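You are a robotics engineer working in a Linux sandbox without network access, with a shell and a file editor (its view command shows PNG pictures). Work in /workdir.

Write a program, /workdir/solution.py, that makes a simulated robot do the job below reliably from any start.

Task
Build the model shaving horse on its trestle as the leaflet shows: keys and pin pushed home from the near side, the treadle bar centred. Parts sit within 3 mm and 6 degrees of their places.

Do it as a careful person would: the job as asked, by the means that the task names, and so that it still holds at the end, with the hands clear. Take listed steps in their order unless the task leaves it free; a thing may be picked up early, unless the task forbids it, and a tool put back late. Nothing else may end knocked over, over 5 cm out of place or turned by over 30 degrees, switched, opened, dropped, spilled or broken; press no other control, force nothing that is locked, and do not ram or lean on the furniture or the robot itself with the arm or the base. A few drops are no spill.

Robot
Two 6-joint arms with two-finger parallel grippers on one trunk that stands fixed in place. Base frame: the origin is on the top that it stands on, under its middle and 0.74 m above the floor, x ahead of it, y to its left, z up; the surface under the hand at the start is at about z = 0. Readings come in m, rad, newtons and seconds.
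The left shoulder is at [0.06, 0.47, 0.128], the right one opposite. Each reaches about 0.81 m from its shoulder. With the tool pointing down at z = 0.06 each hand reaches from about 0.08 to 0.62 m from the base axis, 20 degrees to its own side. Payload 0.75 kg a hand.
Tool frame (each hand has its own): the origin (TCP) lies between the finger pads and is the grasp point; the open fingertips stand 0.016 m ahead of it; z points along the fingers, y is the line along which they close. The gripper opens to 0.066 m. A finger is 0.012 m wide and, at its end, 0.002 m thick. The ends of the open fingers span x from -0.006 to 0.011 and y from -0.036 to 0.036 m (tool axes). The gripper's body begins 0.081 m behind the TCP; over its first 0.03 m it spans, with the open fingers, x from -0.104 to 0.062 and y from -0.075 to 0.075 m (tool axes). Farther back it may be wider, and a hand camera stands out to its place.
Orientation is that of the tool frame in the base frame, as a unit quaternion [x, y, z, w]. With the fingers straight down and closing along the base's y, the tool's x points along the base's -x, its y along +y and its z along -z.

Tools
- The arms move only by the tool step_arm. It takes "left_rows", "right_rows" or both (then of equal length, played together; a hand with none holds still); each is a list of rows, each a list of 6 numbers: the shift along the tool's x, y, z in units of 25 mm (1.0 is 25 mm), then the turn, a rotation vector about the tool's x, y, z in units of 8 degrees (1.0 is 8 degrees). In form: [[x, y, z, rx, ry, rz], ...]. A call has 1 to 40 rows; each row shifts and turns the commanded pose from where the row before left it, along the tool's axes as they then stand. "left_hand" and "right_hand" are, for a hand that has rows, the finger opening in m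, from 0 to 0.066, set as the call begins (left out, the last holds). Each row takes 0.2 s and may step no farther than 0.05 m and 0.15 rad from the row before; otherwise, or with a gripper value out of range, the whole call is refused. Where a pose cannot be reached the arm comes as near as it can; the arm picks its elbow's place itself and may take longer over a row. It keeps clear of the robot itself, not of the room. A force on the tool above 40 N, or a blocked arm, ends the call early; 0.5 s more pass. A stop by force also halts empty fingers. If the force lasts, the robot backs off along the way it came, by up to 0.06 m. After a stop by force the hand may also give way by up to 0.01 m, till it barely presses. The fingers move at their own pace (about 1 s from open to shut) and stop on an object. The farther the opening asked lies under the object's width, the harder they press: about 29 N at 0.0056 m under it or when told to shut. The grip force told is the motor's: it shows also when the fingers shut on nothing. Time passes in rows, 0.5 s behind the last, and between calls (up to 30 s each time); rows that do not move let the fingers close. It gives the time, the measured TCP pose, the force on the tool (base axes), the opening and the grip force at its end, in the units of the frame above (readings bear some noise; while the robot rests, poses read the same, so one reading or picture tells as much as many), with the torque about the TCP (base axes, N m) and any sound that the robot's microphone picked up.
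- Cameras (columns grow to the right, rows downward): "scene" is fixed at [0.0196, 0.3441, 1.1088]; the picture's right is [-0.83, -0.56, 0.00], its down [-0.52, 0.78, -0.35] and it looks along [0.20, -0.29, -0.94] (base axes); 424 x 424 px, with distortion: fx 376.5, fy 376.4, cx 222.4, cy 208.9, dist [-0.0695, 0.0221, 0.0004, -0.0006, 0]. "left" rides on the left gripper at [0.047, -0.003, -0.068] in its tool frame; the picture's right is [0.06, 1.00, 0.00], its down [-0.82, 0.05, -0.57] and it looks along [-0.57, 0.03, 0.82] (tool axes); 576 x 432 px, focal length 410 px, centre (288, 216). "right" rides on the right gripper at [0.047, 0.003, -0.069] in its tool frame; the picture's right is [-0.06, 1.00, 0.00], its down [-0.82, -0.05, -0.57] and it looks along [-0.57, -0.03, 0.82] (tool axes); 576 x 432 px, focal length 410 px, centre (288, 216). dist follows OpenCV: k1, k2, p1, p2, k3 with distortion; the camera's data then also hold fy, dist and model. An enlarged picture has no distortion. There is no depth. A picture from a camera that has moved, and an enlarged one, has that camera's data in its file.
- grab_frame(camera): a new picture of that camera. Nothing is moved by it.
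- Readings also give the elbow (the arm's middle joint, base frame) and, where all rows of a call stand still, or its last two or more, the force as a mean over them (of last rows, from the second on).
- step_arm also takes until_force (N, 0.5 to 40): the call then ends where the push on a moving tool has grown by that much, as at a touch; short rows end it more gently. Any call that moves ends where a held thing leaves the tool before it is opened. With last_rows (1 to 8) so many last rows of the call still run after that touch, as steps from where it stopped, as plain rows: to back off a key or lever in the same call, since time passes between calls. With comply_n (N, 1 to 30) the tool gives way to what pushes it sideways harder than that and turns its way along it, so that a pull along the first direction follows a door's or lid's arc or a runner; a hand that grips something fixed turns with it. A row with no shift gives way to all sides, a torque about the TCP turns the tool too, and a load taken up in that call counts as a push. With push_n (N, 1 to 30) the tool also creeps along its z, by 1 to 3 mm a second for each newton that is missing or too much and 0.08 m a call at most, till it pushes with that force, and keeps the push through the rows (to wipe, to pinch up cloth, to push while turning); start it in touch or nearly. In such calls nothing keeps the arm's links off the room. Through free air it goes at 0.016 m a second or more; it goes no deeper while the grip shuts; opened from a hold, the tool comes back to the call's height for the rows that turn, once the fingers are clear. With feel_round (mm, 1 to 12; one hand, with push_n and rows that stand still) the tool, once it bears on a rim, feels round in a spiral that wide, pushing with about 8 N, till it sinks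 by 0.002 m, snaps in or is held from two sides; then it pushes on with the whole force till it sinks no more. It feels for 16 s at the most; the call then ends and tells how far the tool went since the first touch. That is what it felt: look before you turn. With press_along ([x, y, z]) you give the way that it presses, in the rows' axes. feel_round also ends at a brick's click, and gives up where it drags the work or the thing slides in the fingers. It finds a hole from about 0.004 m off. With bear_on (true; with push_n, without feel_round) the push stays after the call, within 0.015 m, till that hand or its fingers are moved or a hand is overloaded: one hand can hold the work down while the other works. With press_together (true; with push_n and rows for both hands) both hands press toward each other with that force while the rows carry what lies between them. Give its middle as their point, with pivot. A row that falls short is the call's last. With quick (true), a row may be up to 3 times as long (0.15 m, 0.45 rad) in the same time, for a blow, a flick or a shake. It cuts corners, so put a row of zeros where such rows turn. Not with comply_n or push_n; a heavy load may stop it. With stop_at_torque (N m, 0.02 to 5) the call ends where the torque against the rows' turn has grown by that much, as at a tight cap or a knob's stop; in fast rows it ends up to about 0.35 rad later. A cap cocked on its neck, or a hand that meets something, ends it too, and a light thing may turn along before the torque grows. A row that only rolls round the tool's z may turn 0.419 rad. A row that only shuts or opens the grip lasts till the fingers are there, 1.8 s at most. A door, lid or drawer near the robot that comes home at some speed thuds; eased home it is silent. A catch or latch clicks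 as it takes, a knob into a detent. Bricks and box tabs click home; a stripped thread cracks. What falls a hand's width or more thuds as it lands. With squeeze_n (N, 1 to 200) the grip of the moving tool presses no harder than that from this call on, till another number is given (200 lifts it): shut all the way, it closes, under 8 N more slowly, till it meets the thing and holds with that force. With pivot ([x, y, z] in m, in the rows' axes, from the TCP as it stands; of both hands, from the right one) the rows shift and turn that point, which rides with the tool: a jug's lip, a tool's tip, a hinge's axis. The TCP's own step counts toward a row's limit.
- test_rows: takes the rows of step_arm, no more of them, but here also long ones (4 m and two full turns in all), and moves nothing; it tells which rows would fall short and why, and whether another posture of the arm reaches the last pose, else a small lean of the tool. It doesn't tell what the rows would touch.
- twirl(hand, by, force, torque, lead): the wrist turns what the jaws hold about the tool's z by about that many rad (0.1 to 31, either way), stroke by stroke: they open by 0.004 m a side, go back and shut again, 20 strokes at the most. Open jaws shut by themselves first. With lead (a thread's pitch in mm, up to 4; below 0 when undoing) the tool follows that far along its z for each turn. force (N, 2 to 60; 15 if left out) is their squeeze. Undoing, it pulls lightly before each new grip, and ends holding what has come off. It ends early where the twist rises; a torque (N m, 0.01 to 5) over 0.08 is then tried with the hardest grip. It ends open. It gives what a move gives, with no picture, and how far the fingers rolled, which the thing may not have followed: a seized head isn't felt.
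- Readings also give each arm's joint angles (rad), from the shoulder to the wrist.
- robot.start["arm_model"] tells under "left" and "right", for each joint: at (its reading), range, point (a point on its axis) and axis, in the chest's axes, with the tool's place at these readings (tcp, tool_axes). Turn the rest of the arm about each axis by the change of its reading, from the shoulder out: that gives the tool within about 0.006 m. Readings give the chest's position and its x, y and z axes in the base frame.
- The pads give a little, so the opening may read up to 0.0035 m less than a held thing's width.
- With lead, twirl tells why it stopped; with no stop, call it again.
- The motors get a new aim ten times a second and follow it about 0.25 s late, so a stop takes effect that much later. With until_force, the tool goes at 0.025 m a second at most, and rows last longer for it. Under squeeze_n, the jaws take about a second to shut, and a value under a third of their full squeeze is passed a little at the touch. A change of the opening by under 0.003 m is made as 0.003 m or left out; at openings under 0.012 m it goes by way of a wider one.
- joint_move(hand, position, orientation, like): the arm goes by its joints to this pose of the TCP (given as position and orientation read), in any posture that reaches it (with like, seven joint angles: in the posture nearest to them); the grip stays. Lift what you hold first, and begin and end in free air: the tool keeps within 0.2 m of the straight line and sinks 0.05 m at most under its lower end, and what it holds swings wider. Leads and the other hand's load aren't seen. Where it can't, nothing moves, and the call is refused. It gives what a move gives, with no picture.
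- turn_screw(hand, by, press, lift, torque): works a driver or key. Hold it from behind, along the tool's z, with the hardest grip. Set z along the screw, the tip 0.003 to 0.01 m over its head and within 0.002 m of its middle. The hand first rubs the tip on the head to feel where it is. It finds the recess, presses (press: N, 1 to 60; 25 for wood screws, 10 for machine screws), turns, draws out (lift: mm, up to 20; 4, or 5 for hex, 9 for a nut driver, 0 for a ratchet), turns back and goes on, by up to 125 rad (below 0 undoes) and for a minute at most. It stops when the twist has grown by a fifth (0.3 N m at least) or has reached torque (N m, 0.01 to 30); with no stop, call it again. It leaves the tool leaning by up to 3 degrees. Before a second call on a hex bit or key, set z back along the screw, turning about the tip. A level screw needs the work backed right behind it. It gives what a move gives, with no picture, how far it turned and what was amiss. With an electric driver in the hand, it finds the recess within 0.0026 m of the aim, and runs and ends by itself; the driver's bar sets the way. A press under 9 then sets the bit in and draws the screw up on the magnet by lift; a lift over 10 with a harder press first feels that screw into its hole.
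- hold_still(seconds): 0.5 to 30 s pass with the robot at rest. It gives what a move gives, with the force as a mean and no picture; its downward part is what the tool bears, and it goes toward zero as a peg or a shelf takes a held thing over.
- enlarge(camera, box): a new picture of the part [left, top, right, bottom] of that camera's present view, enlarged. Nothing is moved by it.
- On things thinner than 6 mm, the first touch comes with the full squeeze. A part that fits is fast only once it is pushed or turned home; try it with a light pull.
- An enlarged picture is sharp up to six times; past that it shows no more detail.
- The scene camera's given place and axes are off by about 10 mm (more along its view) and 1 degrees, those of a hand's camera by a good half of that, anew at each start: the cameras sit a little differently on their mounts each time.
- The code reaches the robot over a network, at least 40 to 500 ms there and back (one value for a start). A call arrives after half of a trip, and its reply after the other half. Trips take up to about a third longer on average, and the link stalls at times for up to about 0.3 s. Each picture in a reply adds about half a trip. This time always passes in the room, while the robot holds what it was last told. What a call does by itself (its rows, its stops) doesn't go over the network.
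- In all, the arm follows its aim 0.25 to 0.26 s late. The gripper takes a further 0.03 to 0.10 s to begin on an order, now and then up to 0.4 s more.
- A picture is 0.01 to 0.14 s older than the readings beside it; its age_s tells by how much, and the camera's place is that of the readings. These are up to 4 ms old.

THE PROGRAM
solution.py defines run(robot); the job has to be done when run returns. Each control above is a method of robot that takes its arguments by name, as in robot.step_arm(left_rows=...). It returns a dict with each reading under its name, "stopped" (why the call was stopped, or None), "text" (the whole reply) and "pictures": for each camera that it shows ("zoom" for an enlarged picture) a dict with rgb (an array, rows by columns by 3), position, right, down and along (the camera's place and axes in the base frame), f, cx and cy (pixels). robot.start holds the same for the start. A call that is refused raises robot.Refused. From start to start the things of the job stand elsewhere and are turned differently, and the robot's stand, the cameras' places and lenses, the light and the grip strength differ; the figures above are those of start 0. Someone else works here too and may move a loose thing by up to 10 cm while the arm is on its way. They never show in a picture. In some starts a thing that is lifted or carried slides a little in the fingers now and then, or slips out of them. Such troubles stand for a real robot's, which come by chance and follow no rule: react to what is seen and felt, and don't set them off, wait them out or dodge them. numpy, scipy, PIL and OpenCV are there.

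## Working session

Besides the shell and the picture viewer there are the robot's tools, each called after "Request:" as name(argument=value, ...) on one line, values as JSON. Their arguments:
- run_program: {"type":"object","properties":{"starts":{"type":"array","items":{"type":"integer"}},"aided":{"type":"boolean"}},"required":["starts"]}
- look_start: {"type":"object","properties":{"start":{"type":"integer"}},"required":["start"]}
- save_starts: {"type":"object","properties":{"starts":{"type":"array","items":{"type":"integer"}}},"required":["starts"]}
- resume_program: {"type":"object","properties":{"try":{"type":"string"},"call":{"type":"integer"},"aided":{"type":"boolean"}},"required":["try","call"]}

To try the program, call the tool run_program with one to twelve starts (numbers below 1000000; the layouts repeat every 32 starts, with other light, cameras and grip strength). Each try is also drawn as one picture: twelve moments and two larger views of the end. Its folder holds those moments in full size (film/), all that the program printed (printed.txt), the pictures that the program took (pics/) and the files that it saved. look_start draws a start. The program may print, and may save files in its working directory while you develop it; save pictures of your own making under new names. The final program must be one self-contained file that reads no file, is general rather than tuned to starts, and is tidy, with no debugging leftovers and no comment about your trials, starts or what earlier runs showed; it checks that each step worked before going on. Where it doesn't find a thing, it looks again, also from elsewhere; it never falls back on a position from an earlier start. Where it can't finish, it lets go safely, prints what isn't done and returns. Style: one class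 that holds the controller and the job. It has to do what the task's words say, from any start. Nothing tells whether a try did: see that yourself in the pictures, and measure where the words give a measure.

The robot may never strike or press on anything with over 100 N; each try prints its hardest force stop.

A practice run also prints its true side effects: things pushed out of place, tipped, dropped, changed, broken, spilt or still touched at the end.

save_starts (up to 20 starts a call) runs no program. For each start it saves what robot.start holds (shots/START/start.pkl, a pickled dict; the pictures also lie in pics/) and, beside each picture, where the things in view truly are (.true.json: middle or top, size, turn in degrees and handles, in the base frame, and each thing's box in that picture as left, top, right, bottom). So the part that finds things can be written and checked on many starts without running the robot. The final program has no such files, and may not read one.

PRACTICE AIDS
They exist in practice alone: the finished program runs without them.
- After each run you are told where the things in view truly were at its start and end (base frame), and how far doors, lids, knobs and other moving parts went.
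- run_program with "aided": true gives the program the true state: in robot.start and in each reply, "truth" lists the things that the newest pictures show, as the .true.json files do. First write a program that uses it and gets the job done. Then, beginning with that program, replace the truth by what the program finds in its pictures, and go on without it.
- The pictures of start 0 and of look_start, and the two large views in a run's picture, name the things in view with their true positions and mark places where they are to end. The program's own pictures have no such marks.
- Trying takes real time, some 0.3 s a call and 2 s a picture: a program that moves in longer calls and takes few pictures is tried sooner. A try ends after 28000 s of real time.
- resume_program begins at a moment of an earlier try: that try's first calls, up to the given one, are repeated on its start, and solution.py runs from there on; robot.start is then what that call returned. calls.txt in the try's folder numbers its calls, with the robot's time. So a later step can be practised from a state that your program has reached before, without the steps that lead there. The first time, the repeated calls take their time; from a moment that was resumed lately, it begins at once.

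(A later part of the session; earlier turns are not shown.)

```bash
cd /workdir; cat src/d_arm.py
```

```text
# ---------------------------------------------------------------- the arms

HANDS = ('left', 'right')
JOINT_SLOTS = [0, 1, 3, 4, 5, 6]
JOINT_LIMITS = np.array([[-1.08, -1.0, 0.4, -2.6, 0.25, -2.95], [1.315, 1.16, 2.8, 2.6, 2.16, 2.95]])
WAIST_STOP = np.r_[1.33, np.full(5, np.inf)]
RUN_UP = np.array([0.006, 0.008, 0.007, 0.008, 0.008, 0.008])
NO_CREEP = np.array([0.45, 0.3, 0.43, 0.4, 0.4, 0.5])
UPPER_ARM, FOREARM, HAND_LENGTH = np.array([0.05955, 0.0, 0.3]), 0.3, 0.19974
WRIST_TO_TOOL = np.array([[0.0, 0, 1], [0, 1, 0], [-1, 0, 0]])
WIDE_OPEN, FINGER_TIP = 0.066, 0.016
NEAR_RIGHT_CORNER = (-0.04, -0.61)
SURVEY_PLACES = ((0.3, 0.4), (0.53, 0.42), (0.53, 0.14), (0.33, 0.0), (0.14, 0.15), (0.22, 0.27))
# Dip, distance, swing, roll and sideways aim of the views of the trestle that each arm is calibrated with.
TRESTLE_VIEWS = ((80, 0.33, 0, 0, 0.08), (50, 0.38, 30, 40, 0.08), (50, 0.38, -30, -40, 0),
                 (90, 0.3, 0, 70, -0.03), (70, 0.3, 0, -70, 0.05), (35, 0.45, 0, 0, 0))
GLANCES = np.array([*turned(X, [0, 16]), *turned(Y, [-21, 21])])
WINDOW, HOVER, PINCH_GAP, TRACKED = 0.055, 0.0025, 0.0325, 0.25
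STANDOFF, HEADROOM, LIFT = 0.014, 0.008 * Z, 0.04 * Z

# Balls (x, y, z and radius) that cover the upper arm, the forearm and the hand without its fingers.
UPPER_BALLS = MM * np.array([[0, 0, 120, 32], [0, 0, 180, 32], [0, 0, 240, 35], [5, 0, 295, 42], [60, 0, 300, 48]])
FORE_BALLS = MM * np.array([[x, 0, 0, 46] for x in (50, 85, 120, 160, 200, 250, 300)])
HAND_BALLS = MM * np.array([[0, y, -85, 24] for y in range(-60, 61, 20)] + [
    [-8, 0, -115, 36], [50, 0, -82, 15], [32, 0, -85, 8], [-88, -8, -120, 31], [-88, 8, -120, 31],
    [-52, 0, -126, 18], [-5, 0, -155, 40]])
BODY_BALLS = len(UPPER_BALLS) + len(FORE_BALLS) + len(HAND_BALLS)


def read_tool(reply, hand):
    return pose(reply[f'{hand}_position'], Rotation.from_quat(reply[f'{hand}_orientation']).as_matrix())


def link_frames(chain, joints):
    """Poses of the turret, upper arm, forearm, rolled forearm, wrist and tool."""
    angles = np.moveaxis(joints + chain.offsets, -1, 0)
    links = [pose(rotation=spin(Z, chain.side * angles[0])), pose(rotation=spin(Y, angles[1])),
             pose(UPPER_ARM, spin(Y, angles[2] - np.pi / 2)), pose(rotation=spin(X, chain.side * angles[3])),
             pose(X * FOREARM, spin(Y, angles[4])),
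             pose(X * HAND_LENGTH, spin(X, chain.side * angles[5]) @ WRIST_TO_TOOL) @ chain.flange]
    return list(itertools.accumulate(links, np.matmul, initial=chain.base))[1:]


def tool_at(chain, joints):
    return link_frames(chain, joints)[-1]


def tool_rates(chain, joints):
    """The tool's twist for a unit turn of each joint, as columns."""
    return twist_between(tool_at(chain, joints), tool_at(chain, joints + 1e-5 * np.eye(6))).T / 1e-5


def joints_for(chain, tool):
    """The joint angles, elbow up and wrist bent down, for tool poses; NaN where they are too far."""
    tool = inverse(chain.base) @ tool @ inverse(chain.flange)
    wrist = tool[..., :3, 3] - tool[..., :3, 2] * HAND_LENGTH
    span, upper = length(wrist, axis=-1), length(UPPER_ARM)
    span = np.where((span > 0.05) & (span < upper + FOREARM), span, np.nan)
    crank = np.arctan2(UPPER_ARM[0], UPPER_ARM[2])
    heading = np.arctan2(wrist[..., 1], wrist[..., 0])
    lean = (np.arctan2(np.hypot(wrist[..., 0], wrist[..., 1]), wrist[..., 2]) - crank
            - np.arccos((span ** 2 + upper ** 2 - FOREARM ** 2) / (2 * span * upper)))
    bend = np.arccos((span ** 2 - upper ** 2 - FOREARM ** 2) / (2 * upper * FOREARM)) + crank
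    rest = spin(Y, np.pi / 2 - lean - bend) @ spin(Z, -heading) @ tool[..., :3, :3] @ WRIST_TO_TOOL.T
    roll, twist = np.arctan2(rest[..., 1, 0], -rest[..., 2, 0]), np.arctan2(rest[..., 0, 1], rest[..., 0, 2])
    nod = np.arccos(np.clip(rest[..., 0, 0], -1, 1))
    angles = [chain.side * heading, lean, bend, chain.side * roll, nod, chain.side * twist]
    return np.stack(angles, -1) - chain.offsets


def joint_room(joints):
    """How far postures are from the nearest joint limit; below zero where they cannot be taken."""
    return np.nan_to_num(np.minimum(joints - JOINT_LIMITS[0], JOINT_LIMITS[1] - joints).min(-1), nan=-1.0)


def wrist_radius(joints):
    """How far the wrist stands out from the turret's axis."""
    lean, bend = joints[..., 1], joints[..., 2]
    return UPPER_ARM[0] * np.cos(lean) + UPPER_ARM[2] * np.sin(lean) + FOREARM * np.sin(lean + bend)


def hand_axes(heading, pitch=0.0, roll=0.0):
    """Tool axes with the camera looking toward a heading and the fingers leaning that way by pitch."""
    return spin(Z, heading) @ spin(X, roll) @ spin(Y, -pitch) @ np.diag([-1.0, 1, -1])


def finger_balls(gap):
    """Balls that cover both fingers at an opening."""
    rows = ((15, 4, 1, 0), (9, 5, 1.8, 0.3), (2, 5.8, 2.8, 0.7), (-7, 7, 4.2, 1), (-18, 8.5, 6, 1.5),
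            (-32, 10, 8.5, 2), (-50, 16, 12, 1), (-66, 10, 13, 1))
    return MM * np.array([[across * half, side * (gap / MM / 2 + radius + toe), z, radius]
                          for z, half, radius, toe in rows for across in (-1, 0, 1) for side in (-1, 1)])


def arm_balls(chain, joints, tool_balls):
    """Centres and radii of the balls on an arm: the upper arm's first, the tool's last."""
    frames = link_frames(chain, joints)
    sets = [(frames[1], UPPER_BALLS), (frames[2], FORE_BALLS), (frames[5], tool_balls)]
    return (np.concatenate([place(frame, balls[:, :3]) for frame, balls in sets], -2),
            np.concatenate([balls[:, 3] for _, balls in sets]))


def box(low, high, frame=np.eye(4), skin=0.0):
    """An obstacle between two corners of a frame, grown on all sides by a skin."""
    low, high = np.asarray(low, float), np.asarray(high, float)
    return Record(back=inverse(frame @ pose((low + high) / 2)), half=(high - low) / 2, skin=skin)


def box_distances(boxes, points, horizon=0.1):
    """Each point's distance from the nearest box, up to a horizon; below zero inside."""
    flat = points.reshape(-1, 3)
    nearest = np.full(len(flat), horizon)
    for obstacle in boxes if len(flat) else ():
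        beyond = np.abs(place(obstacle.back, flat)) - obstacle.half
        farthest = np.maximum(np.maximum(beyond[:, 0], beyond[:, 1]), beyond[:, 2])
        close = np.flatnonzero(farthest - obstacle.skin < nearest)
        outside = length(np.maximum(beyond[close], 0), axis=1)
        nearest[close] = np.minimum(nearest[close], np.where(outside > 0, outside, farthest[close]) - obstacle.skin)
    return nearest.reshape(points.shape[:-1])


def ball_distances(points, centres, radii):
    """Each point's distance from the nearest ball."""
    batches = np.array_split(points.reshape(-1, 3), points.size // 3000 + 1)
    return np.concatenate([(cdist(batch, centres) - radii).min(1) for batch in batches]).reshape(points.shape[:-1])


def free_room(chain, postures, tool_balls, boxes, beside=None):
    """For each posture and each ball on an arm, the distance to boxes, to the arm itself and to balls beside it."""
    centres, radii = arm_balls(chain, postures, tool_balls)
    distances, hand = box_distances(boxes, centres), (..., slice(-len(tool_balls), None))
    if beside:
        distances = np.minimum(distances, ball_distances(centres, *beside) - 0.015)
    own = length(centres[..., -len(tool_balls):, None, :] - centres[..., None, :3, :], axis=-1).min(-1) - 0.05
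    distances[hand] = np.minimum(distances[hand], own)
    return distances - radii


def line_of(start, end, step):
    """Evenly spaced postures after start, up to end."""
    count = int(np.abs(end - start).max() / step) + 1
    return start + (end - start) * (np.arange(1, count + 1) / count)[:, None]


def find_path(start, goal, is_free, random, rounds=400):
    """Corner postures of a free way between two postures, found by growing a tree from each; or None."""
    def free_part(a, b):
        line = line_of(a, b, 0.04)
        return line[:np.argmin(np.r_[is_free(line), False])]

    def joined(a, b):
        return is_free(line_of(a, b, 0.04)).all()

    if joined(start, goal):
        return [goal]
    trees = [[[start]], [[goal]]]
    weights = np.array([1, 1, 1, 0.4, 0.5, 0.3])
    for attempt in range(rounds):
        spread = 0.25 + attempt / rounds
        aim = start + (goal - start) * random.uniform(-0.1, 1.1, 6) + random.normal([0, -0.25, -0.1, 0, 0, 0], spread)
        aim = np.clip(aim, *JOINT_LIMITS)
        branches = {}
        for k in (attempt % 2, 1 - attempt % 2):
            branch = min(trees[k], key=lambda way: np.abs((way[-1] - aim) * weights).sum())
            grown = free_part(branch[-1], aim)
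            if len(grown) < 2:
                break
            branches[k] = branch + [grown[-1]]
            trees[k] += [branch + [grown[len(grown) // 2]], branches[k]]
            aim = grown[-1]
        if len(branches) == 2 and np.allclose(branches[0][-1], branches[1][-1]):
            corners, path = branches[0] + branches[1][-2::-1], [start]
            while len(corners) > 1:
                far = next((k for k in range(len(corners) - 1, 1, -1) if joined(corners[0], corners[k])), 1)
                corners = corners[far:]
                path.append(corners[0])
            return path[1:]
    return None


def grip_set(tools, widths, costs):
    """Ways to hold a part: the tool's poses in its frame, the fingers' gaps on it, and how poor each hold is."""
    return Record(tools=np.array(tools), widths=np.array(widths), costs=np.array(costs))


def some_grips(grips, which):
    return grip_set(grips.tools[which], grips.widths[which], grips.costs[which])


@functools.cache
def grips_on(name, askew=False):
    """The grips that lie flat on a part's faces, or else some that are askew and will only do to carry it."""
    kind = next(each for each in KIT if each.name == name)
    boxes, random, grips = [box(*ends) for ends in kind.model.bounds], np.random.default_rng(2), []
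    for (point, axis, width, cost), side in itertools.product(kind.grips, (1, -1)):
        angles, backs = np.reshape(np.meshgrid(np.arange(0, 360, 7.5) * DEG, np.array([0, 7, 10.5, 13]) * MM), (2, -1))
        angles, backs = (np.tile(values, 60 if askew else 1) for values in (angles, backs))
        skews, slides = askew * random.normal(0, [[[15 * DEG]], [[0.2 * kind.model.radius]]], (2, len(angles), 3)) * (1 - axis)
        along = spin(axis, angles) @ np.roll(axis, 1)
        across = np.broadcast_to(side * axis, along.shape)
        axes = Rotation.from_rotvec(skews).as_matrix() @ np.stack([np.cross(across, along), across, along], -1)
        tools = pose(np.multiply(point, MM) + slides - axes[..., 2] * backs[:, None], axes)
        slant = length(skews, axis=1)
        widths = np.round((width + 10 * np.sin(slant)) / np.cos(slant)) * MM
        toes = place(tools, [[0, 0, FINGER_TIP - 3 * MM]]) + axes[:, None, :, 1] * (0.49 * width * MM / np.cos(slant))[:, None, None] * [[-1], [1]]
        keep = (box_distances(boxes, toes) < 0).all(1) & (widths < WIDE_OPEN - 4 * MM) & (slant < 35 * DEG)
        for each in np.unique(widths[keep]):
            balls, chosen = np.r_[HAND_BALLS + [0, 0, 0, 8 * MM], finger_balls(each + 2 * MM)], keep & (widths == each)
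            keep[chosen] = np.all(box_distances(boxes, place(tools[chosen], balls[:, :3])) > balls[:, 3], 1)
        costs = cost + 0.7 * (backs / 0.013) ** 3 + 4 * slant + 20 * length(slides, axis=1)
        grips.append((tools[keep], widths[keep], costs[keep]))
    return grip_set(*map(np.concatenate, zip(*grips)))


def opening_for(width):
    return min(width + 12 * MM, WIDE_OPEN)
```

```bash
cd /workdir; cat dev/st.py; cat dev/pl.py; cat lg; cat dev/hook.py
```

```text
"""Offline helpers: load the current code and a saved state."""
import sys,glob,pickle,os
os.environ['OMP_NUM_THREADS']='1'
import numpy as np
G={}
exec(''.join(open(f).read() for f in sorted(glob.glob(os.environ.get('SRC','/workdir/src')+'/*.py'))),G)
globals().update({k:v for k,v in G.items() if not k.startswith('__')})
cv2.setNumThreads(1)
np.set_printoptions(precision=2,suppress=True,linewidth=180)
kinds={k.name:k for k in KIT}
class Un(pickle.Unpickler):
    def persistent_load(s,n): return kinds[n]
def load(p): return Un(open(p,'rb')).load()
def make(d,run):
    e=HorseBuilder.__new__(HorseBuilder); vars(e).update(d); e.robot=Record(start=startof(run))
    for a in e.arms: a.troubles=getattr(a,'troubles',[])
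    for t,st in zip(e.parts[1:],LEAFLET_STEPS):
        if t is not None and getattr(t,'stroke',None): t.stroke.step=st
    return e
_s={}
def startof(run):
    if run not in _s: _s[run]=pickle.load(open(f'/workdir/runs/{run}/start.pkl','rb'))
    return _s[run]
def state(run,n): return make(load(f'/workdir/runs/{run}/state{n}.pkl'),run)
def toned(v):
    v.creep=np.eye(4)
    if v.tone is None: v.tone=cv2.GaussianBlur(np.sqrt(v.rgb.astype(np.float32)+8),(0,0),0.7)
    return v
def upgrade(e,args):
    """Old corpus records -> present fields."""
    for a in e.arms: a.doubt=getattr(a,'doubt',1.0 if np.allclose(a.fix,np.eye(4)) else TRACKED)
    def up(v):
        for a in v.arms: a.doubt=getattr(a,'doubt',1.0 if np.allclose(a.fix,np.eye(4)) else TRACKED)
        return e.placed(toned(v))
    return up
"""Offline planner check on the true layouts: pl.py n..."""
from st import *
import json,time
NAMES={'trestle':TRESTLE,'leaflet':LEAFLET,'bridge':BRIDGE,'block':BLOCK,'rest':PIN_REST,'lever':LEVER,'board':SEAT,'head':HEAD,'pad':PAD,'riser':RISER,'bar':BAR,'pin':PIN,'key':KEY}
def truth_solids(T):
    out=[]
    for t in T:
        k=NAMES.get(t['name'].split()[-1])
        if k is None or (k is LEAFLET and t['centre'][1]<-0.5): continue
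        R=spin(Z,t['yaw']*DEG)
        if k is KEY: R=R@KEY_SLOPE[:3,:3]
        if k is RISER and t['tilt']>20: R=R@spin(Y,np.pi/2)
        out.append((k,pose(np.array(t['centre'])-R@k.model.middle,R),t))
    return out
def known(n):
    start=pickle.load(open(f'/workdir/shots/{n}/start.pkl','rb')); th={}
    for c in ('scene','left','right'):
        for t in json.load(open(f'/workdir/shots/{n}/pics/000_{c}.true.json'))['things']: th[t['name']+str(t['centre'])]=t
    e=HorseBuilder(Record(start=start)); e.unexplored=[]; S=truth_solids(th.values()); e.walls=np.array([0.72,0.62])
    for t in e.things:
        c=[s for s in S if s[0] is t.kind]
        if c: t.frame=c[0][1]; S=[s for s in S if s is not c[0]]
    T={t.kind.name:t for t in e.things}
    if T['lever'].frame is None: T['lever'].frame=T['slotted block'].frame@at(60,0,8)
    if T['leaflet'].frame is not None: e.walls[0]=T['leaflet'].frame[0,3]+0.11
    e.walls[0]=max(e.walls[0],max(t.frame[0,3] for t in e.standing())+0.06)
    return e
def walk(e,upto=99,say=lambda *a:None):
    for k,st in enumerate(LEAFLET_STEPS[:upto],1):
        ths=sorted([t for t in e.things if t.kind is st.kind and t.state=='loose'],key=lambda t:t.frame is None); th=ths[0]
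        th=say(k,st,ths) or th
        th.frame=e.parts[st.on].frame@st.seat; th.state='built'; e.parts[k]=th; th.stroke=Record(step=st,home=0,side=1)
if __name__=='__main__':
  for n in map(int,sys.argv[1:]):
    e=known(n); o=[]; t0=time.time()
    def say(k,st,ths):
        ths=[t for t in ths if t.frame is not None]
        if not ths: return
        fin=e.first_strokes(ths[0],st); ps=[e.plan(t,fin) for t in ths]; i=np.argmin([p.cost for p in ps]); p,th=ps[i],ths[i]
        s=f"{k}{st.kind.name[:3]}:{p.arm.name[0]}{p.cost:.0f}"+('R' if p.stroke is None else '')
        g=min(x.costs.min() for x in fin)
        if g>7: s=f'**GOAL{g:.0f}'+s
        if p.stroke is not None and p.stroke.end>0 and st.kind is KEY: s="**pause"+s
        elif p.stroke is not None and p.stroke.end>0:
            th.stroke,th.depth=p.stroke,p.stroke.end; s+=f'[{p.stroke.side}'
            while th.depth>0:
                th.frame=e.on_way(th.stroke,th.depth); q=e.plan_onward(th,st); s+=f' {q.arm.name[0]}{q.stroke.end*1000:.0f}/{q.cost:.0f}'; th.depth=q.stroke.end
                if not np.isfinite(q.cost): s='**'+s; break
            s+=']'
        if not np.isfinite(p.cost): s='**'+s
        if p.cost>11 or '**' in s: o.append(s)
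        return th
    walk(e,say=say)
    print(n,' '.join(o),f'{time.time()-t0:.0f}s',flush=True)
#!/bin/bash
# lg run from to [pattern]
awk -v a=$2 -v b=$3 '{n=substr($1,2)+0; if(n>=a&&n<=b)print}' /workdir/runs/$1*/log.txt | grep -E "${4:-.}" | sed -E 's/^\[([0-9]+) [0-9]+s\] */\1 /; s/ True//; s/ +/ /g; s/\[ /[/g; s/ \]/]/g; s/- //; s/progress //; s/measure/A/; s/hits //' | cut -c1-${W:-130}
"""Dev harness: logs, saves overlays and checkpoints around the real solution code."""
import sys,os,io,glob,time,pickle,traceback
import numpy as np
def error(s,t,truth,G):
    d=truth['things'] if isinstance(truth,dict) else truth
    T=[x for x in d if x['name']=='model trestle']
    if not T: return None
    a=np.radians(T[0]['yaw']); R=np.array([[np.cos(a),np.sin(a),0],[-np.sin(a),np.cos(a),0],[0,0,1]]); c=np.array(T[0]['centre'])*[1,1,0]
    est=G['place'](G['inverse'](s.trestle.frame)@t.frame,t.kind.model.middle)
    if abs((G['yaw_of'](s.trestle.frame)-a+np.pi)%(2*np.pi)-np.pi)>1.5: R=R*np.array([[-1],[-1],[1]])
    e=min((est-R@(np.array(x['centre'])-c) for x in d if t.kind.name.split()[-1] in x['name']),key=np.linalg.norm,default=None)
    return None if e is None else e*1000
def versus(s,t,truth,G):
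    e=error(s,t,truth,G); return '' if e is None else f' ERR {e}'
def install(G,opts):
    B=G['HorseBuilder']; cv2=G['cv2']; MM=.001; DEG=np.pi/180
    np.set_printoptions(precision=1,suppress=True,linewidth=200)
    S=type('S',(),dict(n=opts.get('n0',0),t0=time.time(),depth=0,log=None,truth=[],k=0,last=None,views=0))
    def P(*a):
        if S.log is None: S.log=open('log.txt','w')
        print(f'[{S.n} {time.time()-S.t0:.0f}s]'+' '*S.depth,*a,file=S.log); S.log.flush()
    class Spy:
        def __init__(s,r): s._r=r; s.start=r.start; s.Refused=r.Refused
        def __getattr__(s,n):
            def f(**k):
                if time.time()-S.t0>opts.get('tmax',2400) or os.path.exists('/tmp/kill'): raise KeyboardInterrupt
                try: r=getattr(s._r,n)(**k); S.n+=1
                except s.Refused as e: S.n+=1; P('REFUSED',n,str(e)[:200]); raise
                if r.get('truth'): S.truth=r['truth']
                if r.get('stopped'): P('STOP',r['stopped'])
                for l in r.get('text','').split('\n'):
                    if any(w in l for w in('reach','leant','sound','heard','microphone')): P('TEXT',l[:220])
                return r
            return f
    def overlay(view,items,others=()):
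        im=view.rgb.copy()
        for i,(m,f) in enumerate(items):
            e=G['visible_edges'](view,m,f,[x for j,x in enumerate(items) if j!=i]+list(others),pitch=3)
            q=np.round(e.pixels).astype(int); im[q[:,1],q[:,0]]=(0,255,255) if i==len(items)-1 else (255,0,255)
        return im
    bf=G['best_fit']
    def best_fit(views,bodies,others=(),*a,**k):
        r=bf(views,bodies,others,*a,**k); S.last=r; S.args=(views,bodies,others); return r
    G['best_fit']=best_fit
    def shot(name):
        r=S.last; views,bodies,others=S.args; os.makedirs('ov',exist_ok=True); S.k+=1
        ims=[overlay(G['changed'](v,frame=G['moved'](v.frame,*v.freedoms)),[(b.model,v.creep@f if b.held else f) for b,f in zip(bodies,r.frames)],others) for v in views]
        h=max(i.shape[0] for i in ims); ims=[np.pad(i,((0,h-i.shape[0]),(0,0),(0,0))) for i in ims]
        cv2.imwrite(f'ov/{S.k:03d}_{name}.jpg',np.concatenate(ims,1)[...,::-1],[1,92]); return f'#{S.k}'
    me=G['mouth_excess']
    def mouth(view,face):
        r=me(view,face); P(f'MOUTH {r/MM:.2f} eye {view.frame[:3,3]} face {face[:3,3]}',shot('mouth'))
        pickle.dump(dict(rgb=view.rgb,frame=view.frame,focal=view.focal,centre=view.centre,size=view.size,face=face,truth=S.truth),open(f'mouth{S.n}.pkl','wb')); return r
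    G['mouth_excess']=mouth
    ft=G['fit']
    def fit(views,bodies,others=(),*a,**k):
        r=ft(views,bodies,others,*a,**k); S.lastfit=(r,(views,bodies,others)); return r
    G['fit']=fit
    def fshot(s,t,vs):
        o=s.solids([t]); b=[G['body'](t.kind.model,t.frame,G['freedom'](t.frame[:3,3],1e-5,1e-5))]; r=ft(vs,b,o,spread=0.9)
        S.last=r; S.args=(vs,b,o); return shot('dep')+f' sh {r.share:.2f} hits {r.hits[:,0].round()}'
    def mshot(s,r,p,t,vs):
        if t.state!='held' and r: return None
        S.last,S.args=S.lastfit; L=S.last
        return f'{shot("all")} sh {L.share:.2f}/{L.shares[-1]:.2f} hits {L.hits[:,-1].round()}{L.hits[:,:-1].sum(1).round()} arm {tw(p[vs[0].arm.name][0],s.tool(vs[0].arm))}'+(f' grip {tw(p[vs[0].arm.name][1],vs[0].arm.grip)} creep {np.linalg.norm(G["twist_between"](vs[0].tool,S.args[0][-1].creep@vs[0].tool)[:3])/MM:.1f}' if vs[0].arm.load else '')
    def tw(a,b): t=G['twist_between'](a,b); return f'{t[:3]/MM}{t[3:]/DEG}'
    def brief(x):
        if hasattr(x,'drawn'): return x.name[0].upper()
        if hasattr(x,'state'): return f'{x.kind.name}:{x.state}'+('' if x.frame is None else f'@{x.frame[:3,3]*100}')
        if isinstance(x,(int,float,str,np.floating)): return f'{x:.4g}' if not isinstance(x,str) else x
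        return ''
    def wrap(name,after=None,enter=False):
        f=getattr(B,name)
        def g(self,*a,**k):
            if enter: P('>',name,*[b for b in map(brief,a) if b])
            pre={x.name:(self.tool(x),getattr(x,'grip',None)) for x in self.arms}
            S.depth+=enter; t=time.time()
            try: r=f(self,*a,**k)
            finally: S.depth-=enter
            m=after(self,r,pre,*a) if after else ''
            if m is not None: P('<' if enter else '-',name,r if isinstance(r,(bool,np.bool_)) else '',m,f'({time.time()-t:.0f}s)' if time.time()-t>6 else '')
            return r
        setattr(B,name,g)
    for n in('explore','search','inspect','pick','put_down','insert','release','build'): wrap(n,enter=True)
    wrap('check',lambda s,r,p,t,*a:f'{brief(t)} depth {t.depth/MM:.1f}')
    for n in('pinch','examine','drag'): wrap(n,enter=True)
    wrap('plan_drag',lambda s,r,p,t:f'{brief(r.arm)} cost {r.cost:.1f} shift {r.shift*100} at {(t.frame@r.tool)[:3,3]*100} z {(t.frame@r.tool)[:3,2]}')
    wrap('find_trestle',lambda s,r,p:f'{shot("tre")} sh {S.last.share:.2f} {s.trestle.frame[:2,3]*100} {G["yaw_of"](s.trestle.frame)/DEG:.1f}')
    wrap('squeeze',lambda s,r,p,a:f'gap {a.gap/MM:.1f}')
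    wrap('find_depth',lambda s,r,p,t,vs:f'{fshot(s,t,vs)} depth {t.depth/MM:.1f}')
    wrap('find',lambda s,r,p,t,v:brief(t))
    wrap('travel',lambda s,r,p,a,*x:None if r else brief(a))
    wrap('watch',lambda s,r,p,a,*x:None if r else brief(a))
    wrap('look_on',lambda s,r,p,a,t,f,ps:'NONE' if r is None else f'eyes '+' '.join(str(((G["tool_at"](s.other(a).chain,q)@s.other(a).mount)[:3,3]-f)*100) for q in r.stands))
    wrap('learn_arms',lambda s,r,p,*a:f'{s.trestle.frame[:2,3]*100} {G["yaw_of"](s.trestle.frame)/DEG:.1f}')
    wrap('find_walls',lambda s,r,p,*a:f'{s.walls*100}')
    wrap('locate',lambda s,r,p,t,v,f:f'{shot("loc")} sh {r.share:.2f} col {r.colour:.2f} m {r.merit:.0f} d {tw(f,r.frames[0])} arm {tw(v.tool,G["moved"](v.tool,*r.view.freedoms))}')
    wrap('fit_grip',lambda s,r,p,a,v,*x:None if r[1]<0.1 and S.last.share>.5 else f'sh {S.last.share:.2f} gain {r[1]:.2f} gap {a.gap*1000:.1f} {tw(a.grip,r[0])}'+shot("grip"))
    wrap('measure',mshot)
    wrap('glide',lambda s,r,p,a,t,*x:f'{brief(a)} by {(t[:3,3]-p[a.name][0][:3,3])/MM} left {tw(s.tool(a),t)}')
    wrap('wiggle',lambda s,r,p,a,t,*x:f'{brief(a)} r {x[1]/MM:.1f} left {tw(s.tool(a),t)}')
    wrap('approach',lambda s,r,p,a,t,*x:f'{brief(a)} left {tw(s.tool(a),t)}')
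    def prog(s,r,p,t):
        w=s.on_way(t.stroke,r[0]); K=s.trestle.frame[:3,:3].T
        return f'depth {r[0]/MM:.1f} off {K@(G["place"](t.frame,t.kind.tip)-G["place"](w,t.kind.tip))/MM} ang {K@G["twist_between"](w,t.frame)[3:]/DEG}{versus(s,t,S.truth,G)}'
    wrap('progress',prog)
    def plan(s,r,p,t,*a):
        if not np.isfinite(r.cost): return brief(t)+' NONE'
        T=t.frame@r.grip.tools[0]
        return f'{brief(t)} {brief(r.arm)} cost {r.cost:.1f} at {r.grip.tools[0][:3,3]/MM} z {T[:3,2]} w {r.grip.widths[0]/MM:.0f} '+(f'side {r.stroke.side} end {r.stroke.end/MM:.0f}' if r.stroke else 'relay')
    wrap('plan',plan); wrap('plan_onward',plan)
    fo=B.follow; S.moves=[]; num=os.getcwd().split('start')[-1]; num=int(num) if num.isdigit() else 0; S.rng=np.random.default_rng(num); S.drops=opts.get('ndrop',3)*(num in opts.get('drop',()))
    def follow(self,arm,postures,*a,**k):
        j0=arm.joints
        if arm.load and sys._getframe(1).f_code.co_name=='travel' and S.drops and S.rng.random()<opts.get('pdrop',0.12):
            S.drops-=1; n=S.rng.integers(1,len(postures)+1); fo(self,arm,postures[:n],None,0)
            P('FORCED DROP',arm.load.kind.name,(self.tool(arm)@arm.grip)[:3,3]*100); fo(self,arm,[],0.066,3); fo(self,arm,[],0.0,8); return False
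        r=fo(self,arm,postures,*a,**k)
        S.moves.append(dict(n=S.n,arm=arm.name,by=sys._getframe(1).f_code.co_name,j0=j0,j=arm.joints,aim=arm.aim,way=arm.way,cmd=arm.aim-self.lag(arm,arm.aim),slack=arm.slack,load=arm.load.kind.name if arm.load else '',depth=getattr(arm.load,'depth',0),stop=not r,path=np.array(postures)[-6:]))
        return r
    B.follow=follow
    kinds={k.name:k for k in G['KIT']}
    class Pk(pickle.Pickler):
        def persistent_id(s,o):
            if isinstance(o,G['Record']) and hasattr(o,'rests'): return o.name
    class Un(pickle.Unpickler):
        def persistent_load(s,n): return kinds[n]
    def dump(name):
        f=getattr(B,name)
        def g(self,*a):
            strip=lambda x: G['changed'](x,tone=None) if hasattr(x,'tone') else [strip(y) for y in x] if isinstance(x,list) else x
            os.makedirs('cor',exist_ok=True)
            Pk(open(f'cor/{S.n:04d}_{name}.pkl','wb')).dump(({k:v for k,v in vars(self).items() if k!='robot'},[strip(x) for x in a],S.truth))
            return f(self,*a)
        setattr(B,name,g)
    if opts.get('cor'): dump('measure'); dump('locate')
    fl=B.find_leaflet
    def find_leaflet(self,views):
        self.robot.hold_still(seconds=0.5); d={k:v for k,v in vars(self).items() if k!='robot'}
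        Pk(open('views.pkl','wb')).dump((d,[G['changed'](v,tone=None) for v in views],S.truth)); return fl(self,views)
    B.find_leaflet=find_leaflet
    adv=B.advance
    def advance(self,number):
        step=G['LEAFLET_STEPS'][number-1]
        S.n0=S.n; self.robot.hold_still(seconds=0.5)
        if S.truth: pickle.dump(S.truth,open(f'truth{S.n}.pkl','wb'))
        Pk(open(f'state{S.n}.pkl','wb')).dump({k:v for k,v in vars(self).items() if k!='robot'}); P('=== checkpoint',S.n,step.kind.name)
        if os.path.exists('/tmp/stop') or number>opts.get('upto',99) or sum(t.failures for t in self.things)>opts.get('fails',5): raise KeyboardInterrupt
        return adv(self,number)
    B.advance=advance
    def run(robot):
        spy=Spy(robot); os.environ['OMP_NUM_THREADS']='1'; cv2.setNumThreads(1)
        try:
            if opts.get('state'):
                e=B.__new__(B); vars(e).update(Un(open(opts['state'],'rb')).load()); e.robot=spy
                pics=Un(open(os.path.dirname(opts['state'])+'/start.pkl','rb')).load(); spy.start=pics
                pickle.dump(pics,open('start.pkl','wb'))
                B.explore=lambda s:True
                for t in e.things: t.pinches=getattr(t,'pinches',0)
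                for a in e.arms: a.troubles=getattr(a,'troubles',[])
                if 'built' in vars(e):
                    old=vars(e).pop('built'); e.trestle.state='built'; e.parts=old+[None]*(13-len(old))
                    for t in old[1:]: t.stroke=G['Record'](side=1,home=0,end=0.0); t.depth=0.0
                for t,st in zip(e.parts[1:],G['LEAFLET_STEPS']):
                    if t is not None and getattr(t,'stroke',None): t.stroke.step=st
            else:
                pickle.dump(robot.start,open('start.pkl','wb')); e=B(spy)
            if 'main' in opts: opts['main'](e,P,S)
            else: e.run()
        except KeyboardInterrupt: P('stopped')
        except Exception: P(traceback.format_exc()); print('CRASH')
        P('END'); pickle.dump(S.moves,open('moves.pkl','wb'))
    G['run']=run; G['Un']=Un; S.G=G
```

```bash
cd /workdir; W=200 ./lg 038_start179 0 200 | tail -40; ls runs/038_start179 | head -30; W=200 ./lg 038_start164 0 200 | tail -20
```

```text
147 wiggle L r 2.3 left [0.3 -0.2 0.9][-0. 0. 0.] 
149 A #10 sh 0.71/0.66 [157. 215.][91. 263.] arm [-0.1 -0.1 -0.2][0. -0.1 -0.] grip [-0.9 0. 0.2][-0.1 -0.7 -0.1] creep 0.0 
149 depth 7.4 off [-0.1 -1.1 0.] ang [-0.6 0. 0.1] ERR [-0.6 0.9 1.2] 
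150 glide L by [0.2 -0.1 -12.7] left [1. -0.7 -6.7][0.5 0.6 0.1] 
152 A #11 sh 0.71/0.66 [157. 210.][104. 252.] arm [-0.2 -0.1 0.2][0. -0.1 -0.] grip [-0.4 0. 0.][-0. -0.4 -0.] creep 0.0 
152 depth 1.6 off [0. -0.7 0.] ang [0.3 -0.4 -0.] ERR [-0.8 0.5 1.4] 
152 < insert (35s)
152 depth 1.6 off [0. -0.7 0.] ang [0.3 -0.4 -0.] ERR [-0.8 0.5 1.4] 
152 > release L started
156 glide L by [8. -0.3 39.2] left [0.7 -0.2 0.2][0. 0. 0.1] 
156 < release 
158 find_depth #12 sh 0.66 [109. 211.] depth 0.8 
158 depth 0.8 off [-0.3 -0.3 0.] ang [-0.2 -0.5 0.3] ERR [-1.2 0.4 0.6] 
158 check riser:built@[42.1 20.3 9.2] depth 0.8 
158 < build (96s)
158 > build 2
159 === checkpoint 159 riser
159 > inspect riser:loose@[60. 43.7 1.4]
164 locate #13 sh 0.84 col 0.89 m 207 d [-0. 0.3 0.1][-0.1 0.1 0.2] arm [-0. -0.4 -1.1][0.2 -0.2 -0.1] 
164 locate #14 sh 0.85 col 0.89 m 205 d [-0.3 0.1 0.2][-0.2 0.4 0.2] arm [0.2 -0.2 -1.][-0. 0. -0.] 
167 MOUTH 0.70 eye [0.6 0.3 0.2] face [0.7 0.4 0.] #15
167 < inspect (8s)
167 plan riser:loose@[60. 43.8 1.4] L cost 16.6 at [6.8 0. 76.2] z [0.2 -0.1 -1.] w 14 relay 
167 > pick L riser:loose@[60. 43.8 1.4]
170 locate #16 sh 0.02 col -1.00 m 0 d [-0.4 -0.7 -0.][0.1 -0.1 0.4] arm [0.2 0.4 0.][0. -0. -0.1] 
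170 < pick False 
178 find_trestle #17 sh 0.84 [41. 4.7] -93.8 (8s)
179 === checkpoint 179 riser
179 > search riser:lost@[60. 43.8 1.4]
188 find riser:loose@[60.6 36.7 1.4] 
188 < search (9s)
188 > inspect riser:loose@[60.6 36.7 1.4]
191 locate #18 sh 0.86 col 0.89 m 221 d [-0.7 -0.4 0.][0.2 -0.1 0.3] arm [0.6 0.2 0.][-0.7 0.3 0.] 
191 locate #19 sh 0.88 col 0.89 m 221 d [-0.4 0.2 0.1][0.9 -0.5 0.2] arm [0.3 -0.4 -0.4][-0.2 0. -0.1] 
194 MOUTH 0.20 eye [0.6 0.2 0.1] face [0.7 0.3 0.] #20
194 < inspect (6s)
194 plan riser:loose@[60.5 36.6 1.4] L cost 16.8 at [6.9 0. 34.1] z [0.1 -0.1 -1.] w 42 relay 
194 > pick L riser:loose@[60.5 36.6 1.4]
197 locate #21 sh 0.82 col 0.94 m 138 d [0. 0.8 0.1][1. -0.5 0.1] arm [-0.1 -0.8 -0.9][-0.2 0.1 -0.] 
199 approach L left [-0. -0.4 2.2][0. -0.2 0.1] 
calls.txt
film
film.png
log.txt
mouth167.pkl
mouth194.pkl
mouth97.pkl
moves.pkl
ov
pics
printed.txt
solution.py
start.pkl
state159.pkl
state179.pkl
state89.pkl
truth159.pkl
truth179.pkl
truth89.pkl
views.pkl
183 A #17 sh 0.68/0.67 [104. 226.][57. 225.] arm [-0.1 0.1 -0.2][-0.1 0. -0.] grip [-0.3 -0.2 0.][-0.2 0.2 -0.2] creep 0.0 
183 depth 0.8 off [-0.2 0.1 0.] ang [-0.1 -0.6 0.1] ERR [-1.8 0.3 0.6] 
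183 < insert (36s)
183 depth 0.8 off [-0.2 0.1 0.] ang [-0.1 -0.6 0.1] ERR [-1.8 0.3 0.6] 
183 > release L started
187 glide L by [6.4 39. -6.] left [-0.7 1.5 0.7][0.2 -0.2 0.1] 
187 < release 
189 find_depth #18 sh 0.69 [90. 215.] depth 0.4 
189 depth 0.4 off [-0.5 0.3 0.] ang [0. -0.4 0.] ERR [-1.9 0.4 0.2] 
189 check riser:built@[37.2 18.1 9.1] depth 0.4 
189 < build (131s)
189 > build 2
190 === checkpoint 190 riser
190 > inspect riser:loose@[63.2 44.4 1.5]
195 locate #19 sh 0.86 col 0.91 m 199 d [-0.5 -1.1 0.2][0.3 0.1 0.4] arm [0.5 0.8 -3.5][-0.9 -0.2 0.1] 
195 locate #20 sh 0.87 col 0.91 m 225 d [-0.9 -0.2 0.4][1.4 0.6 0.3] arm [0.9 0. -3.1][-0.2 0.1 -0.] 
198 MOUTH 1.90 eye [0.6 0.6 0.1] face [0.7 0.5 0.] #21
198 < inspect (9s)
198 plan riser:loose@[63.1 44.3 1.5] L cost 16.8 at [6.5 0. 32.3] z [0.4 0.1 -0.9] w 42 relay 
198 > pick L riser:loose@[63.1 44.3 1.5]
```

```bash
cd /workdir; W=200 ./lg 038_start185 0 140 'find|inspect|search|locate' | head -50; cat dev/fd.py; cat src/c_vision2.py
```

```text
87 find_walls [64.4 64.4] 
88 find bridge:loose@[23.1 42.2 0.3] (22s)
88 find slotted block:loose@[35.1 35.5 -0.] (9s)
88 find pin rest:loose@[22.8 -30.7 0.2] (7s)
88 find lever:loose@[34. 29.6 0.8] (17s)
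88 find seat:loose@[30.5 34.7 0.1] (14s)
88 find head:loose@[7.9 -11.3 0.] (18s)
88 find pad:loose@[8.5 30.4 -0.] 
88 find riser:loose@[9.3 4.7 -0.] (22s)
88 find riser:loose@[4.9 -30. 2.2] (7s)
88 find treadle bar:loose@[22.8 -26.5 1.6] (17s)
88 find pin:loose@[22.5 -22.3 1.7] (12s)
88 find key:loose@[39.4 -34.8 0.5] (21s)
88 find key:loose@[29.2 -30.8 0.5] (16s)
88 find key:loose@[33.8 -42. 0.5] (8s)
89 > inspect riser:loose@[9.3 4.7 -0.]
94 locate #1 sh 0.76 col 0.79 m 142 d [-0.1 -0.2 0.][0.1 -0. 0.2] arm [0.1 0.3 -0.][-0.3 0.1 0.] 
94 locate #2 sh 0.74 col 0.79 m 141 d [0.1 -0.1 -0.][0.1 0. 0.1] arm [-0.1 0.1 0.][-0.2 -0.1 -0.] 
97 < inspect (10s)
102 locate #4 sh 0.78 col 0.87 m 117 d [0.7 0.4 0.][-0. 0.1 -0.5] arm [-0.8 -0.4 -0.4][0. -0.1 0.1] 
106 locate #5 sh 0.79 col 0.79 m 109 d [0.2 -0.1 -0.][0. 0. -0.2] arm [-0. 0. 0.1][-0. -0. 0.] 
"""fd.py run...: replay the finder on saved survey views."""
from cor import *
import time
def errs(e,truth):
    d=truth['things'] if isinstance(truth,dict) else truth
    out=[]
    for t in e.things[2:]:
        if t.frame is None: out.append(f'{t.kind.name}:NONE'); continue
        x=err(e,t,truth); n=np.linalg.norm(x) if x is not None else -1
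        if n>3.5 or n<0: out.append(f'{t.kind.name}:{n:.0f}@{np.round(t.frame[:3,3]*100,1)}')
    return out
def prep(run):
    d,views,truth=load(f'/workdir/runs/{run}/views.pkl'); e=make(d,run); up=upgrade(e,None)
    return e,[up(v) for v in views],truth
if __name__=='__main__':
  for run in sys.argv[1:]:
    e,views,truth=prep(run); t0=time.time()
    e.find_leaflet(views); e.unexplored=[]
    for t in e.things[2:]: e.find(t,views)
    tr=truth or None
    print(run,f'{time.time()-t0:.0f}s',errs(e,truth) if tr else [None if t.frame is None else np.round(t.frame[:2,3]*100) for t in e.things[2:]],flush=True)


# ---------------------------------------------------------------- finding things by colour and outline

# Each stuff's colour against the table's, in the terms of log_colours, and its spreads.
STUFFS = {'table': ((0, 0, -0.1), (0.05, 0.04, 0.4)), 'maple': ((0.29, -0.25, 0.4), (0.045, 0.07, 0.38)),
          'cherry': ((0.53, -0.36, -0.2), (0.05, 0.08, 0.38)), 'walnut': ((0.47, -0.15, -0.45), (0.05, 0.075, 0.33)),
          'brass': ((0, -0.8, 0.15), (0.11, 0.25, 0.4)), 'leather': ((0, -0.37, 0.05), (0.04, 0.05, 0.25)),
          'dark': ((0.33, -0.08, -0.95), (0.04, 0.09, 0.35)), 'paper': ((0.35, -0.03, 0.6), (0.035, 0.06, 0.3))}


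def log_colours(view):
    """Each pixel's purpleness, blueness and brightness; the first hardly changes with the light."""
    red, green, blue = cv2.split(np.log(cv2.GaussianBlur(view.rgb.astype(np.float32), (0, 0), 0.8) + 6))
    return cv2.merge([red - green + 0.7 * (blue - green), blue - green, green])


def table_colour(views):
    """The colour of the table, which is the greenest large surface in some views."""
    colours = np.concatenate([log_colours(view)[::6, ::6].reshape(-1, 3) for view in views])
    return np.median(colours[colours[:, 0] < np.percentile(colours[:, 0], 10) + 0.1], 0)


def stuff_shares(view, table):
    """How likely each pixel is to show each stuff."""
    channels = cv2.split(log_colours(view) - np.float32(table))
    odds = {stuff: np.exp(-0.5 * sum(((channel - m) / s) ** 2 for channel, m, s in zip(channels, mean, spread)))
            / float(np.prod(spread)) for stuff, (mean, spread) in STUFFS.items()}
    total = sum(odds.values()) + 1
    return {stuff: each / total for stuff, each in odds.items()}


def scaled(view, scale, corner=(0, 0), size=None):
    """The lens of a view's picture when it is scaled and then cut from a corner."""
    return changed(view, focal=view.focal * scale, centre=(view.centre + 0.5) * scale - 0.5 - corner,
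                   size=view.size * scale if size is None else size)


def sketch(view, model, frame):
    """A picture of a model in which each pixel holds the number of its stuff, from one on."""
    canvas = np.zeros(view.size[::-1], np.uint8)
    for piece in model.pieces:
        pixels, depth = project(view, place(frame, piece.rings.reshape(-1, 3)))
        if piece.stuff and depth.max() > 0.02:
            cv2.fillConvexPoly(canvas, cv2.convexHull(np.int32(np.clip(pixels, -30000, 30000) * 16)),
                               1 + list(STUFFS).index(piece.stuff), shift=4)
    return canvas


def grown(mask, by):
    return cv2.dilate(mask.astype(np.uint8), cv2.getStructuringElement(cv2.MORPH_ELLIPSE, (2 * by + 1,) * 2)) > 0


def ground_points(view):
    """Where each pixel's ray meets the table's plane."""
    return point_at(view, np.mgrid[:view.size[0], :view.size[1]].T, 0.0)


def evidence(view, model, solids, limits):
    """For the table and each stuff of a model, where a view shows it and where another.

    Left out is what solids cover or lies off limits; shadows and sheens speak against nothing.
    """
    ground = ground_points(view)[..., :2]
    covered = np.any((ground < limits[0]) | (ground > limits[1]), -1)
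    for other, frame in [*solids, *view.blockers]:
        covered |= sketch(view, other, frame) > 0
    free, shares = np.float32(~grown(covered, 3)), stuff_shares(view, view.arm.table)
    known = sum(share for stuff, share in shares.items() if stuff in model.stuffs or stuff not in ('dark', 'paper'))
    return {stuff: cv2.merge([shares[stuff] * free, (known - shares[stuff]) * free]) for stuff in {*model.stuffs, 'table'}}


def patches_of(view, signs, kind):
    """The middles of the patches in a view that could be part of a thing of some kind."""
    _, _, stats, middles = cv2.connectedComponentsWithStats(np.uint8(signs[kind.stuff][..., 0] > 0.5))
    points = point_at(view, middles[1:], 0.012)
    areas = stats[1:, cv2.CC_STAT_AREA] * (project(view, points)[1] / view.focal) ** 2
    whole = np.prod(np.sort(np.ptp(kind.model.corners, axis=0))[1:])
    return points[(areas > 0.06 * whole) & (areas < 3 * whole)]


def match_outline(view, signs, model, frames, slack):
    """Slide a model's outline, in each of some poses at one place, over a view's evidence.

    Gives for each pose the share of its area that is borne out, and where it then stands.
    """
    middle = place(frames, model.middle[None])[:, 0].mean(0)
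    pixel, depth = project(view, middle)
    scale = min(1.0, 30 * depth / (model.radius * view.focal))
    half, slide = 44, int(slack * view.focal * scale / depth) + 1
    corner = np.round((pixel + 0.5) * scale) - half
    small = scaled(view, scale, corner, (2 * half, 2 * half))
    cut = np.c_[np.eye(2), slide - corner]
    patches = {stuff: cv2.warpAffine(cv2.resize(signs[stuff], None, fx=scale, fy=scale, interpolation=cv2.INTER_AREA),
                                     cut, (2 * (half + slide),) * 2) for stuff in model.stuffs}
    own = sum(patch[..., 0] for patch in patches.values())
    results = []
    for frame in frames:
        drawn = sketch(small, model, frame)
        scores = -0.7 * cv2.matchTemplate(own, np.float32(grown(drawn, 4) & ~grown(drawn, 1)), cv2.TM_CCORR)
        for stuff, patch in patches.items():
            scores += cv2.matchTemplate(patch[..., 0] - patch[..., 1],
                                        np.float32(drawn == 1 + list(STUFFS).index(stuff)), cv2.TM_CCORR)
        _, score, _, where = cv2.minMaxLoc(scores)
        start = place(frame, model.middle)
        end = point_at(view, project(view, start)[0] + (np.array(where) - slide) / scale, start[2])
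        results.append((score / max(np.count_nonzero(drawn), 1), shifted(frame, end - start)))
    return results


def turned_about_middle(model, frame, angles):
    middle = place(frame, model.middle)
    return pose(middle, spin(Z, angles)) @ shifted(frame, -middle)


def best_outline(view, signs, model, frame, slack):
    """The score and pose of the best match of a model near a pose, however it is turned about the upright."""
    for swing, step in ((180, 9), (18, 6), (6, 2)):
        frames = turned_about_middle(model, frame, np.arange(-swing, swing + 1, step) * DEG)
        score, frame = max(match_outline(view, signs, model, frames, slack), key=lambda result: result[0])
        slack *= 0.4
    return score, frame


def agreement(views_and_signs, model, frame):
    """How far the colours in some views bear out a model at a pose, from -1 to 1."""
    score, area = 0.0, 0.0
    for view, sign in views_and_signs:
        drawn = sketch(view, model, frame)
        ring = grown(drawn, 7) & ~grown(drawn, 3)
        for stuff in model.stuffs:
            inside = sign[stuff][drawn == 1 + list(STUFFS).index(stuff)].sum(0)
            score += inside[0] - inside[1] - 0.7 * sign[stuff][ring, 0].sum()
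            area += inside.sum()
    return score / (area + 60)


def breed(gain, tries, spreads, random):
    """The values of most gain, bred from some tries with ever less scatter."""
    for scatter in 0.6 ** np.arange(7):
        best = np.array(sorted(tries, key=gain)[-5:])
        tries = np.r_[best, np.repeat(best, 10, 0) + scatter * random.normal(0, spreads, (50, len(spreads)))]
    return best[-1]


def cover_colour(views, signs, model, random):
    """The pose in which a model too large for any one view covers most of its own colours and least of others."""
    small = [scaled(view, 1 / 8, size=view.size // 8) for view in views]
    gains = [cv2.resize(sum(sign[stuff][..., 0] for stuff in model.stuffs) - sign['table'] @ np.float32([1, 0.25]),
                        view.size, interpolation=cv2.INTER_AREA) for view, sign in zip(small, signs)]

    def gain(place_and_yaw):
        frame = flat_pose(*place_and_yaw)
        return sum(each[sketch(view, model, frame) > 0].sum() for view, each in zip(small, gains))

    spots = np.concatenate([point_at(view, np.argwhere(each.T > np.min([0.5, each.max() - 1e-6])), model.middle[2])
                            for view, each in zip(small, gains)])
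    tries = np.c_[random.choice(spots[:, :2], 300), random.uniform(-np.pi, np.pi, 300)]
    return flat_pose(*breed(gain, tries, (0.05, 0.08, 0.5), random))


def resting_freedom(model, frame, shift, yaw, height=0.0, tilt=0.0):
    return freedom(place(frame, model.middle), [shift, shift, height], [tilt, tilt, yaw])


def lens_freedom(view, shift, angle):
    return freedom(view.frame[:3, 3], shift, angle)
```

```bash
cd /workdir; cat src/i_measure.py | sed -n 1,60p; cat dev/cor.py; ls runs/*/views.pkl | wc -l; ls runs/*/views.pkl | tr '\n' ' '; df -h /workdir | tail -1
```

```text
    # ------------------------------------------------------------ measuring hands, parts and the model against each other

    @staticmethod
    def unsure(view, scale=1.0):
        """A view whose camera may be off by as much as its arm may."""
        return changed(view, freedoms=[freedom(view.tool[:3, 3], 3 * MM * view.doubt * scale, 1 * DEG * view.doubt * scale)])

    @staticmethod
    def adopt(view):
        """Fix an arm by how far its camera was found to be off."""
        view.arm.fix, view.arm.doubt = moved(view.fix, *view.freedoms), TRACKED

    def grip_freedom(self, arm, slide, tilt):
        """How a held part may be off: slid and turned between the pads, and tilted against them."""
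        tool = self.tool(arm)
        return freedom(tool[:3, 3], MM * np.array([2 * slide, 0.6 * tilt, 2 * slide]), DEG * np.array([tilt, 2.5 * slide, tilt]),
                       tool[:3, :3])

    def locate(self, thing, view, frame):
        """Fit a resting part near a pose to a view; the result also holds the fitted view, and tells if the part is there."""
        model, view = thing.kind.model, self.unsure(view)
        level = min(np.abs(frame[2, :3] - rest[2, :3]).max() for rest in thing.kind.rests) < 0.06 or len(thing.kind.same) > 2
        rest = resting_freedom(model, frame, 3 * MM, 3 * DEG, 0.5 * MM, (0.5 if level else 3) * DEG)
        result = best_fit([view], [body(model, frame, rest)], self.solids([thing]))
        fitted = changed(view, frame=moved(view.frame, *view.freedoms))
        colour = agreement([(fitted, self.signs([fitted], thing)[0])], model, result.frames[0])
        return changed(result, view=view, colour=colour, there=result.share > 0.4 and colour > 0.25 - 6 * max(result.share - 0.6, 0))

    def fit_grip(self, arm, view):
        """How a part lies in a hand by that hand's own view, and by which share it is matched better than it was."""
        others, best = self.solids([arm.load]), None

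        def held(slide, tilt):
            return [body(arm.load.kind.model, view.tool @ arm.grip, self.grip_freedom(arm, slide, tilt))]

        for slide, count in ((1, 2), (4, 6)):
            result = best_fit([view], held(slide, 0.8), others, count=count)
            best = result if best is None or result.merit > 1.05 * best.merit else best
            if best.share >= arm.grip_share:
                break
        arm.grip_share = min(0.9 * best.share, 0.7)
        return inverse(view.tool) @ best.frames[0], best.share - fit([view], held(0.05, 0.05), others, spread=0.9).share

    def assembly(self, scale):
        """Bodies for the trestle, which may have moved, and the parts that are built, each at its seat and with its play."""
        frame = self.trestle.frame
        bodies = {0: body(TRESTLE.model, frame, resting_freedom(TRESTLE.model, frame, 1 * MM * scale, 0.3 * DEG * scale))}
        for number, step in enumerate(LEAFLET_STEPS, 1):
            if self.in_place(number):
                part, parent = self.parts[number], bodies[step.on]
                frame = parent.frame @ step.seat @ step.kind.same[part.stroke.home]
                last = parent.frame @ inverse(self.parts[step.on].frame) @ part.frame
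                play = freedom((frame @ step.pivot)[:3, 3], step.play[:3], step.play[3:], parent.frame[:3, :3])
                play.amounts = np.clip(np.linalg.pinv(play.basis) @ twist_between(frame @ step.pivot, last @ step.pivot), -3, 3)
                bodies[number] = body(step.kind.model, frame, *parent.freedoms, play)
        return list(bodies.values())

    @staticmethod
    def fit_cameras(views, bodies, others):
"""Replay saved measure() calls."""
from st import *
import hook
def records(run,a=0,b=9999,name='measure'):
    for f in sorted(glob.glob(f'/workdir/runs/{run}/cor/*_{name}.pkl')):
        n=int(os.path.basename(f)[:4])
        if a<=n<=b:
            d,args,truth=load(f); e=make(d,run)
            for x in args:
                for v in (x if isinstance(x,(list,tuple)) else [x]):
                    if hasattr(v,'rgb'): toned(v)
            yield n,e,args,truth
def err(e,t,truth): return hook.error(e,t,truth,G)
def overlay(view,items,others=()):
    im=view.rgb.copy()
    for i,(m,f) in enumerate(items):
        x=visible_edges(view,m,f,[x for j,x in enumerate(items) if j!=i]+list(others),pitch=3)
        q=np.round(x.pixels).astype(int); im[q[:,1],q[:,0]]=(0,255,255) if i==len(items)-1 else (255,0,255)
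    return im
def show(ims,cols,path='/tmp/m.png'):
    h,w=ims[0].shape[:2]; W=np.zeros((h*((len(ims)+cols-1)//cols),w*cols,3),np.uint8)
    for k,i in enumerate(ims): W[k//cols*h:k//cols*h+i.shape[0],k%cols*w:k%cols*w+i.shape[1]]=i
    cv2.imwrite(path,W[...,::-1])
def prepared(run,a,b):
    """Records with the views as the present code wants them."""
    prev=None
    for n,e,args,truth in records(run,a-8,b):
        vs=list(args[1])
        if len(args)>2 and args[2] and prev is not None:
            w=prev; w.arm=e.arms[w.arm.name=='right']; vs.insert(1,w)
        prev=args[1][-1]
        if n<a: continue
        up=upgrade(e,args)
        if os.environ.get('RESET'):
            for v in vs:
                for x in v.arms: x.fix,x.doubt=np.eye(4),1.0
            for x in e.arms: x.fix=np.eye(4)
        yield n,e,args[0],[up(v) for v in vs],truth
37
runs/031_start3/views.pkl runs/033_start101/views.pkl runs/033_start96/views.pkl runs/033_start97/views.pkl runs/033_start98/views.pkl runs/034_start101/views.pkl runs/034_start104/views.pkl runs/034_start96/views.pkl runs/034_start98/views.pkl runs/035_start102/views.pkl runs/035_start103/views.pkl runs/035_start106/views.pkl runs/035_start133/views.pkl runs/036_start128/views.pkl runs/036_start130/views.pkl runs/036_start135/views.pkl runs/036_start138/views.pkl runs/036_start139/views.pkl runs/036_start141/views.pkl runs/036_start142/views.pkl runs/036_start143/views.pkl runs/037_start152/views.pkl runs/037_start153/views.pkl runs/037_start154/views.pkl runs/037_start155/views.pkl runs/037_start156/views.pkl runs/037_start157/views.pkl runs/037_start158/views.pkl runs/037_start159/views.pkl runs/038_start164/views.pkl runs/038_start178/views.pkl runs/038_start179/views.pkl runs/038_start180/views.pkl runs/038_start185/views.pkl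 runs/038_start187/views.pkl runs/038_start190/views.pkl runs/038_start191/views.pkl /dev/vda        252G   11G   71G  14% /
```

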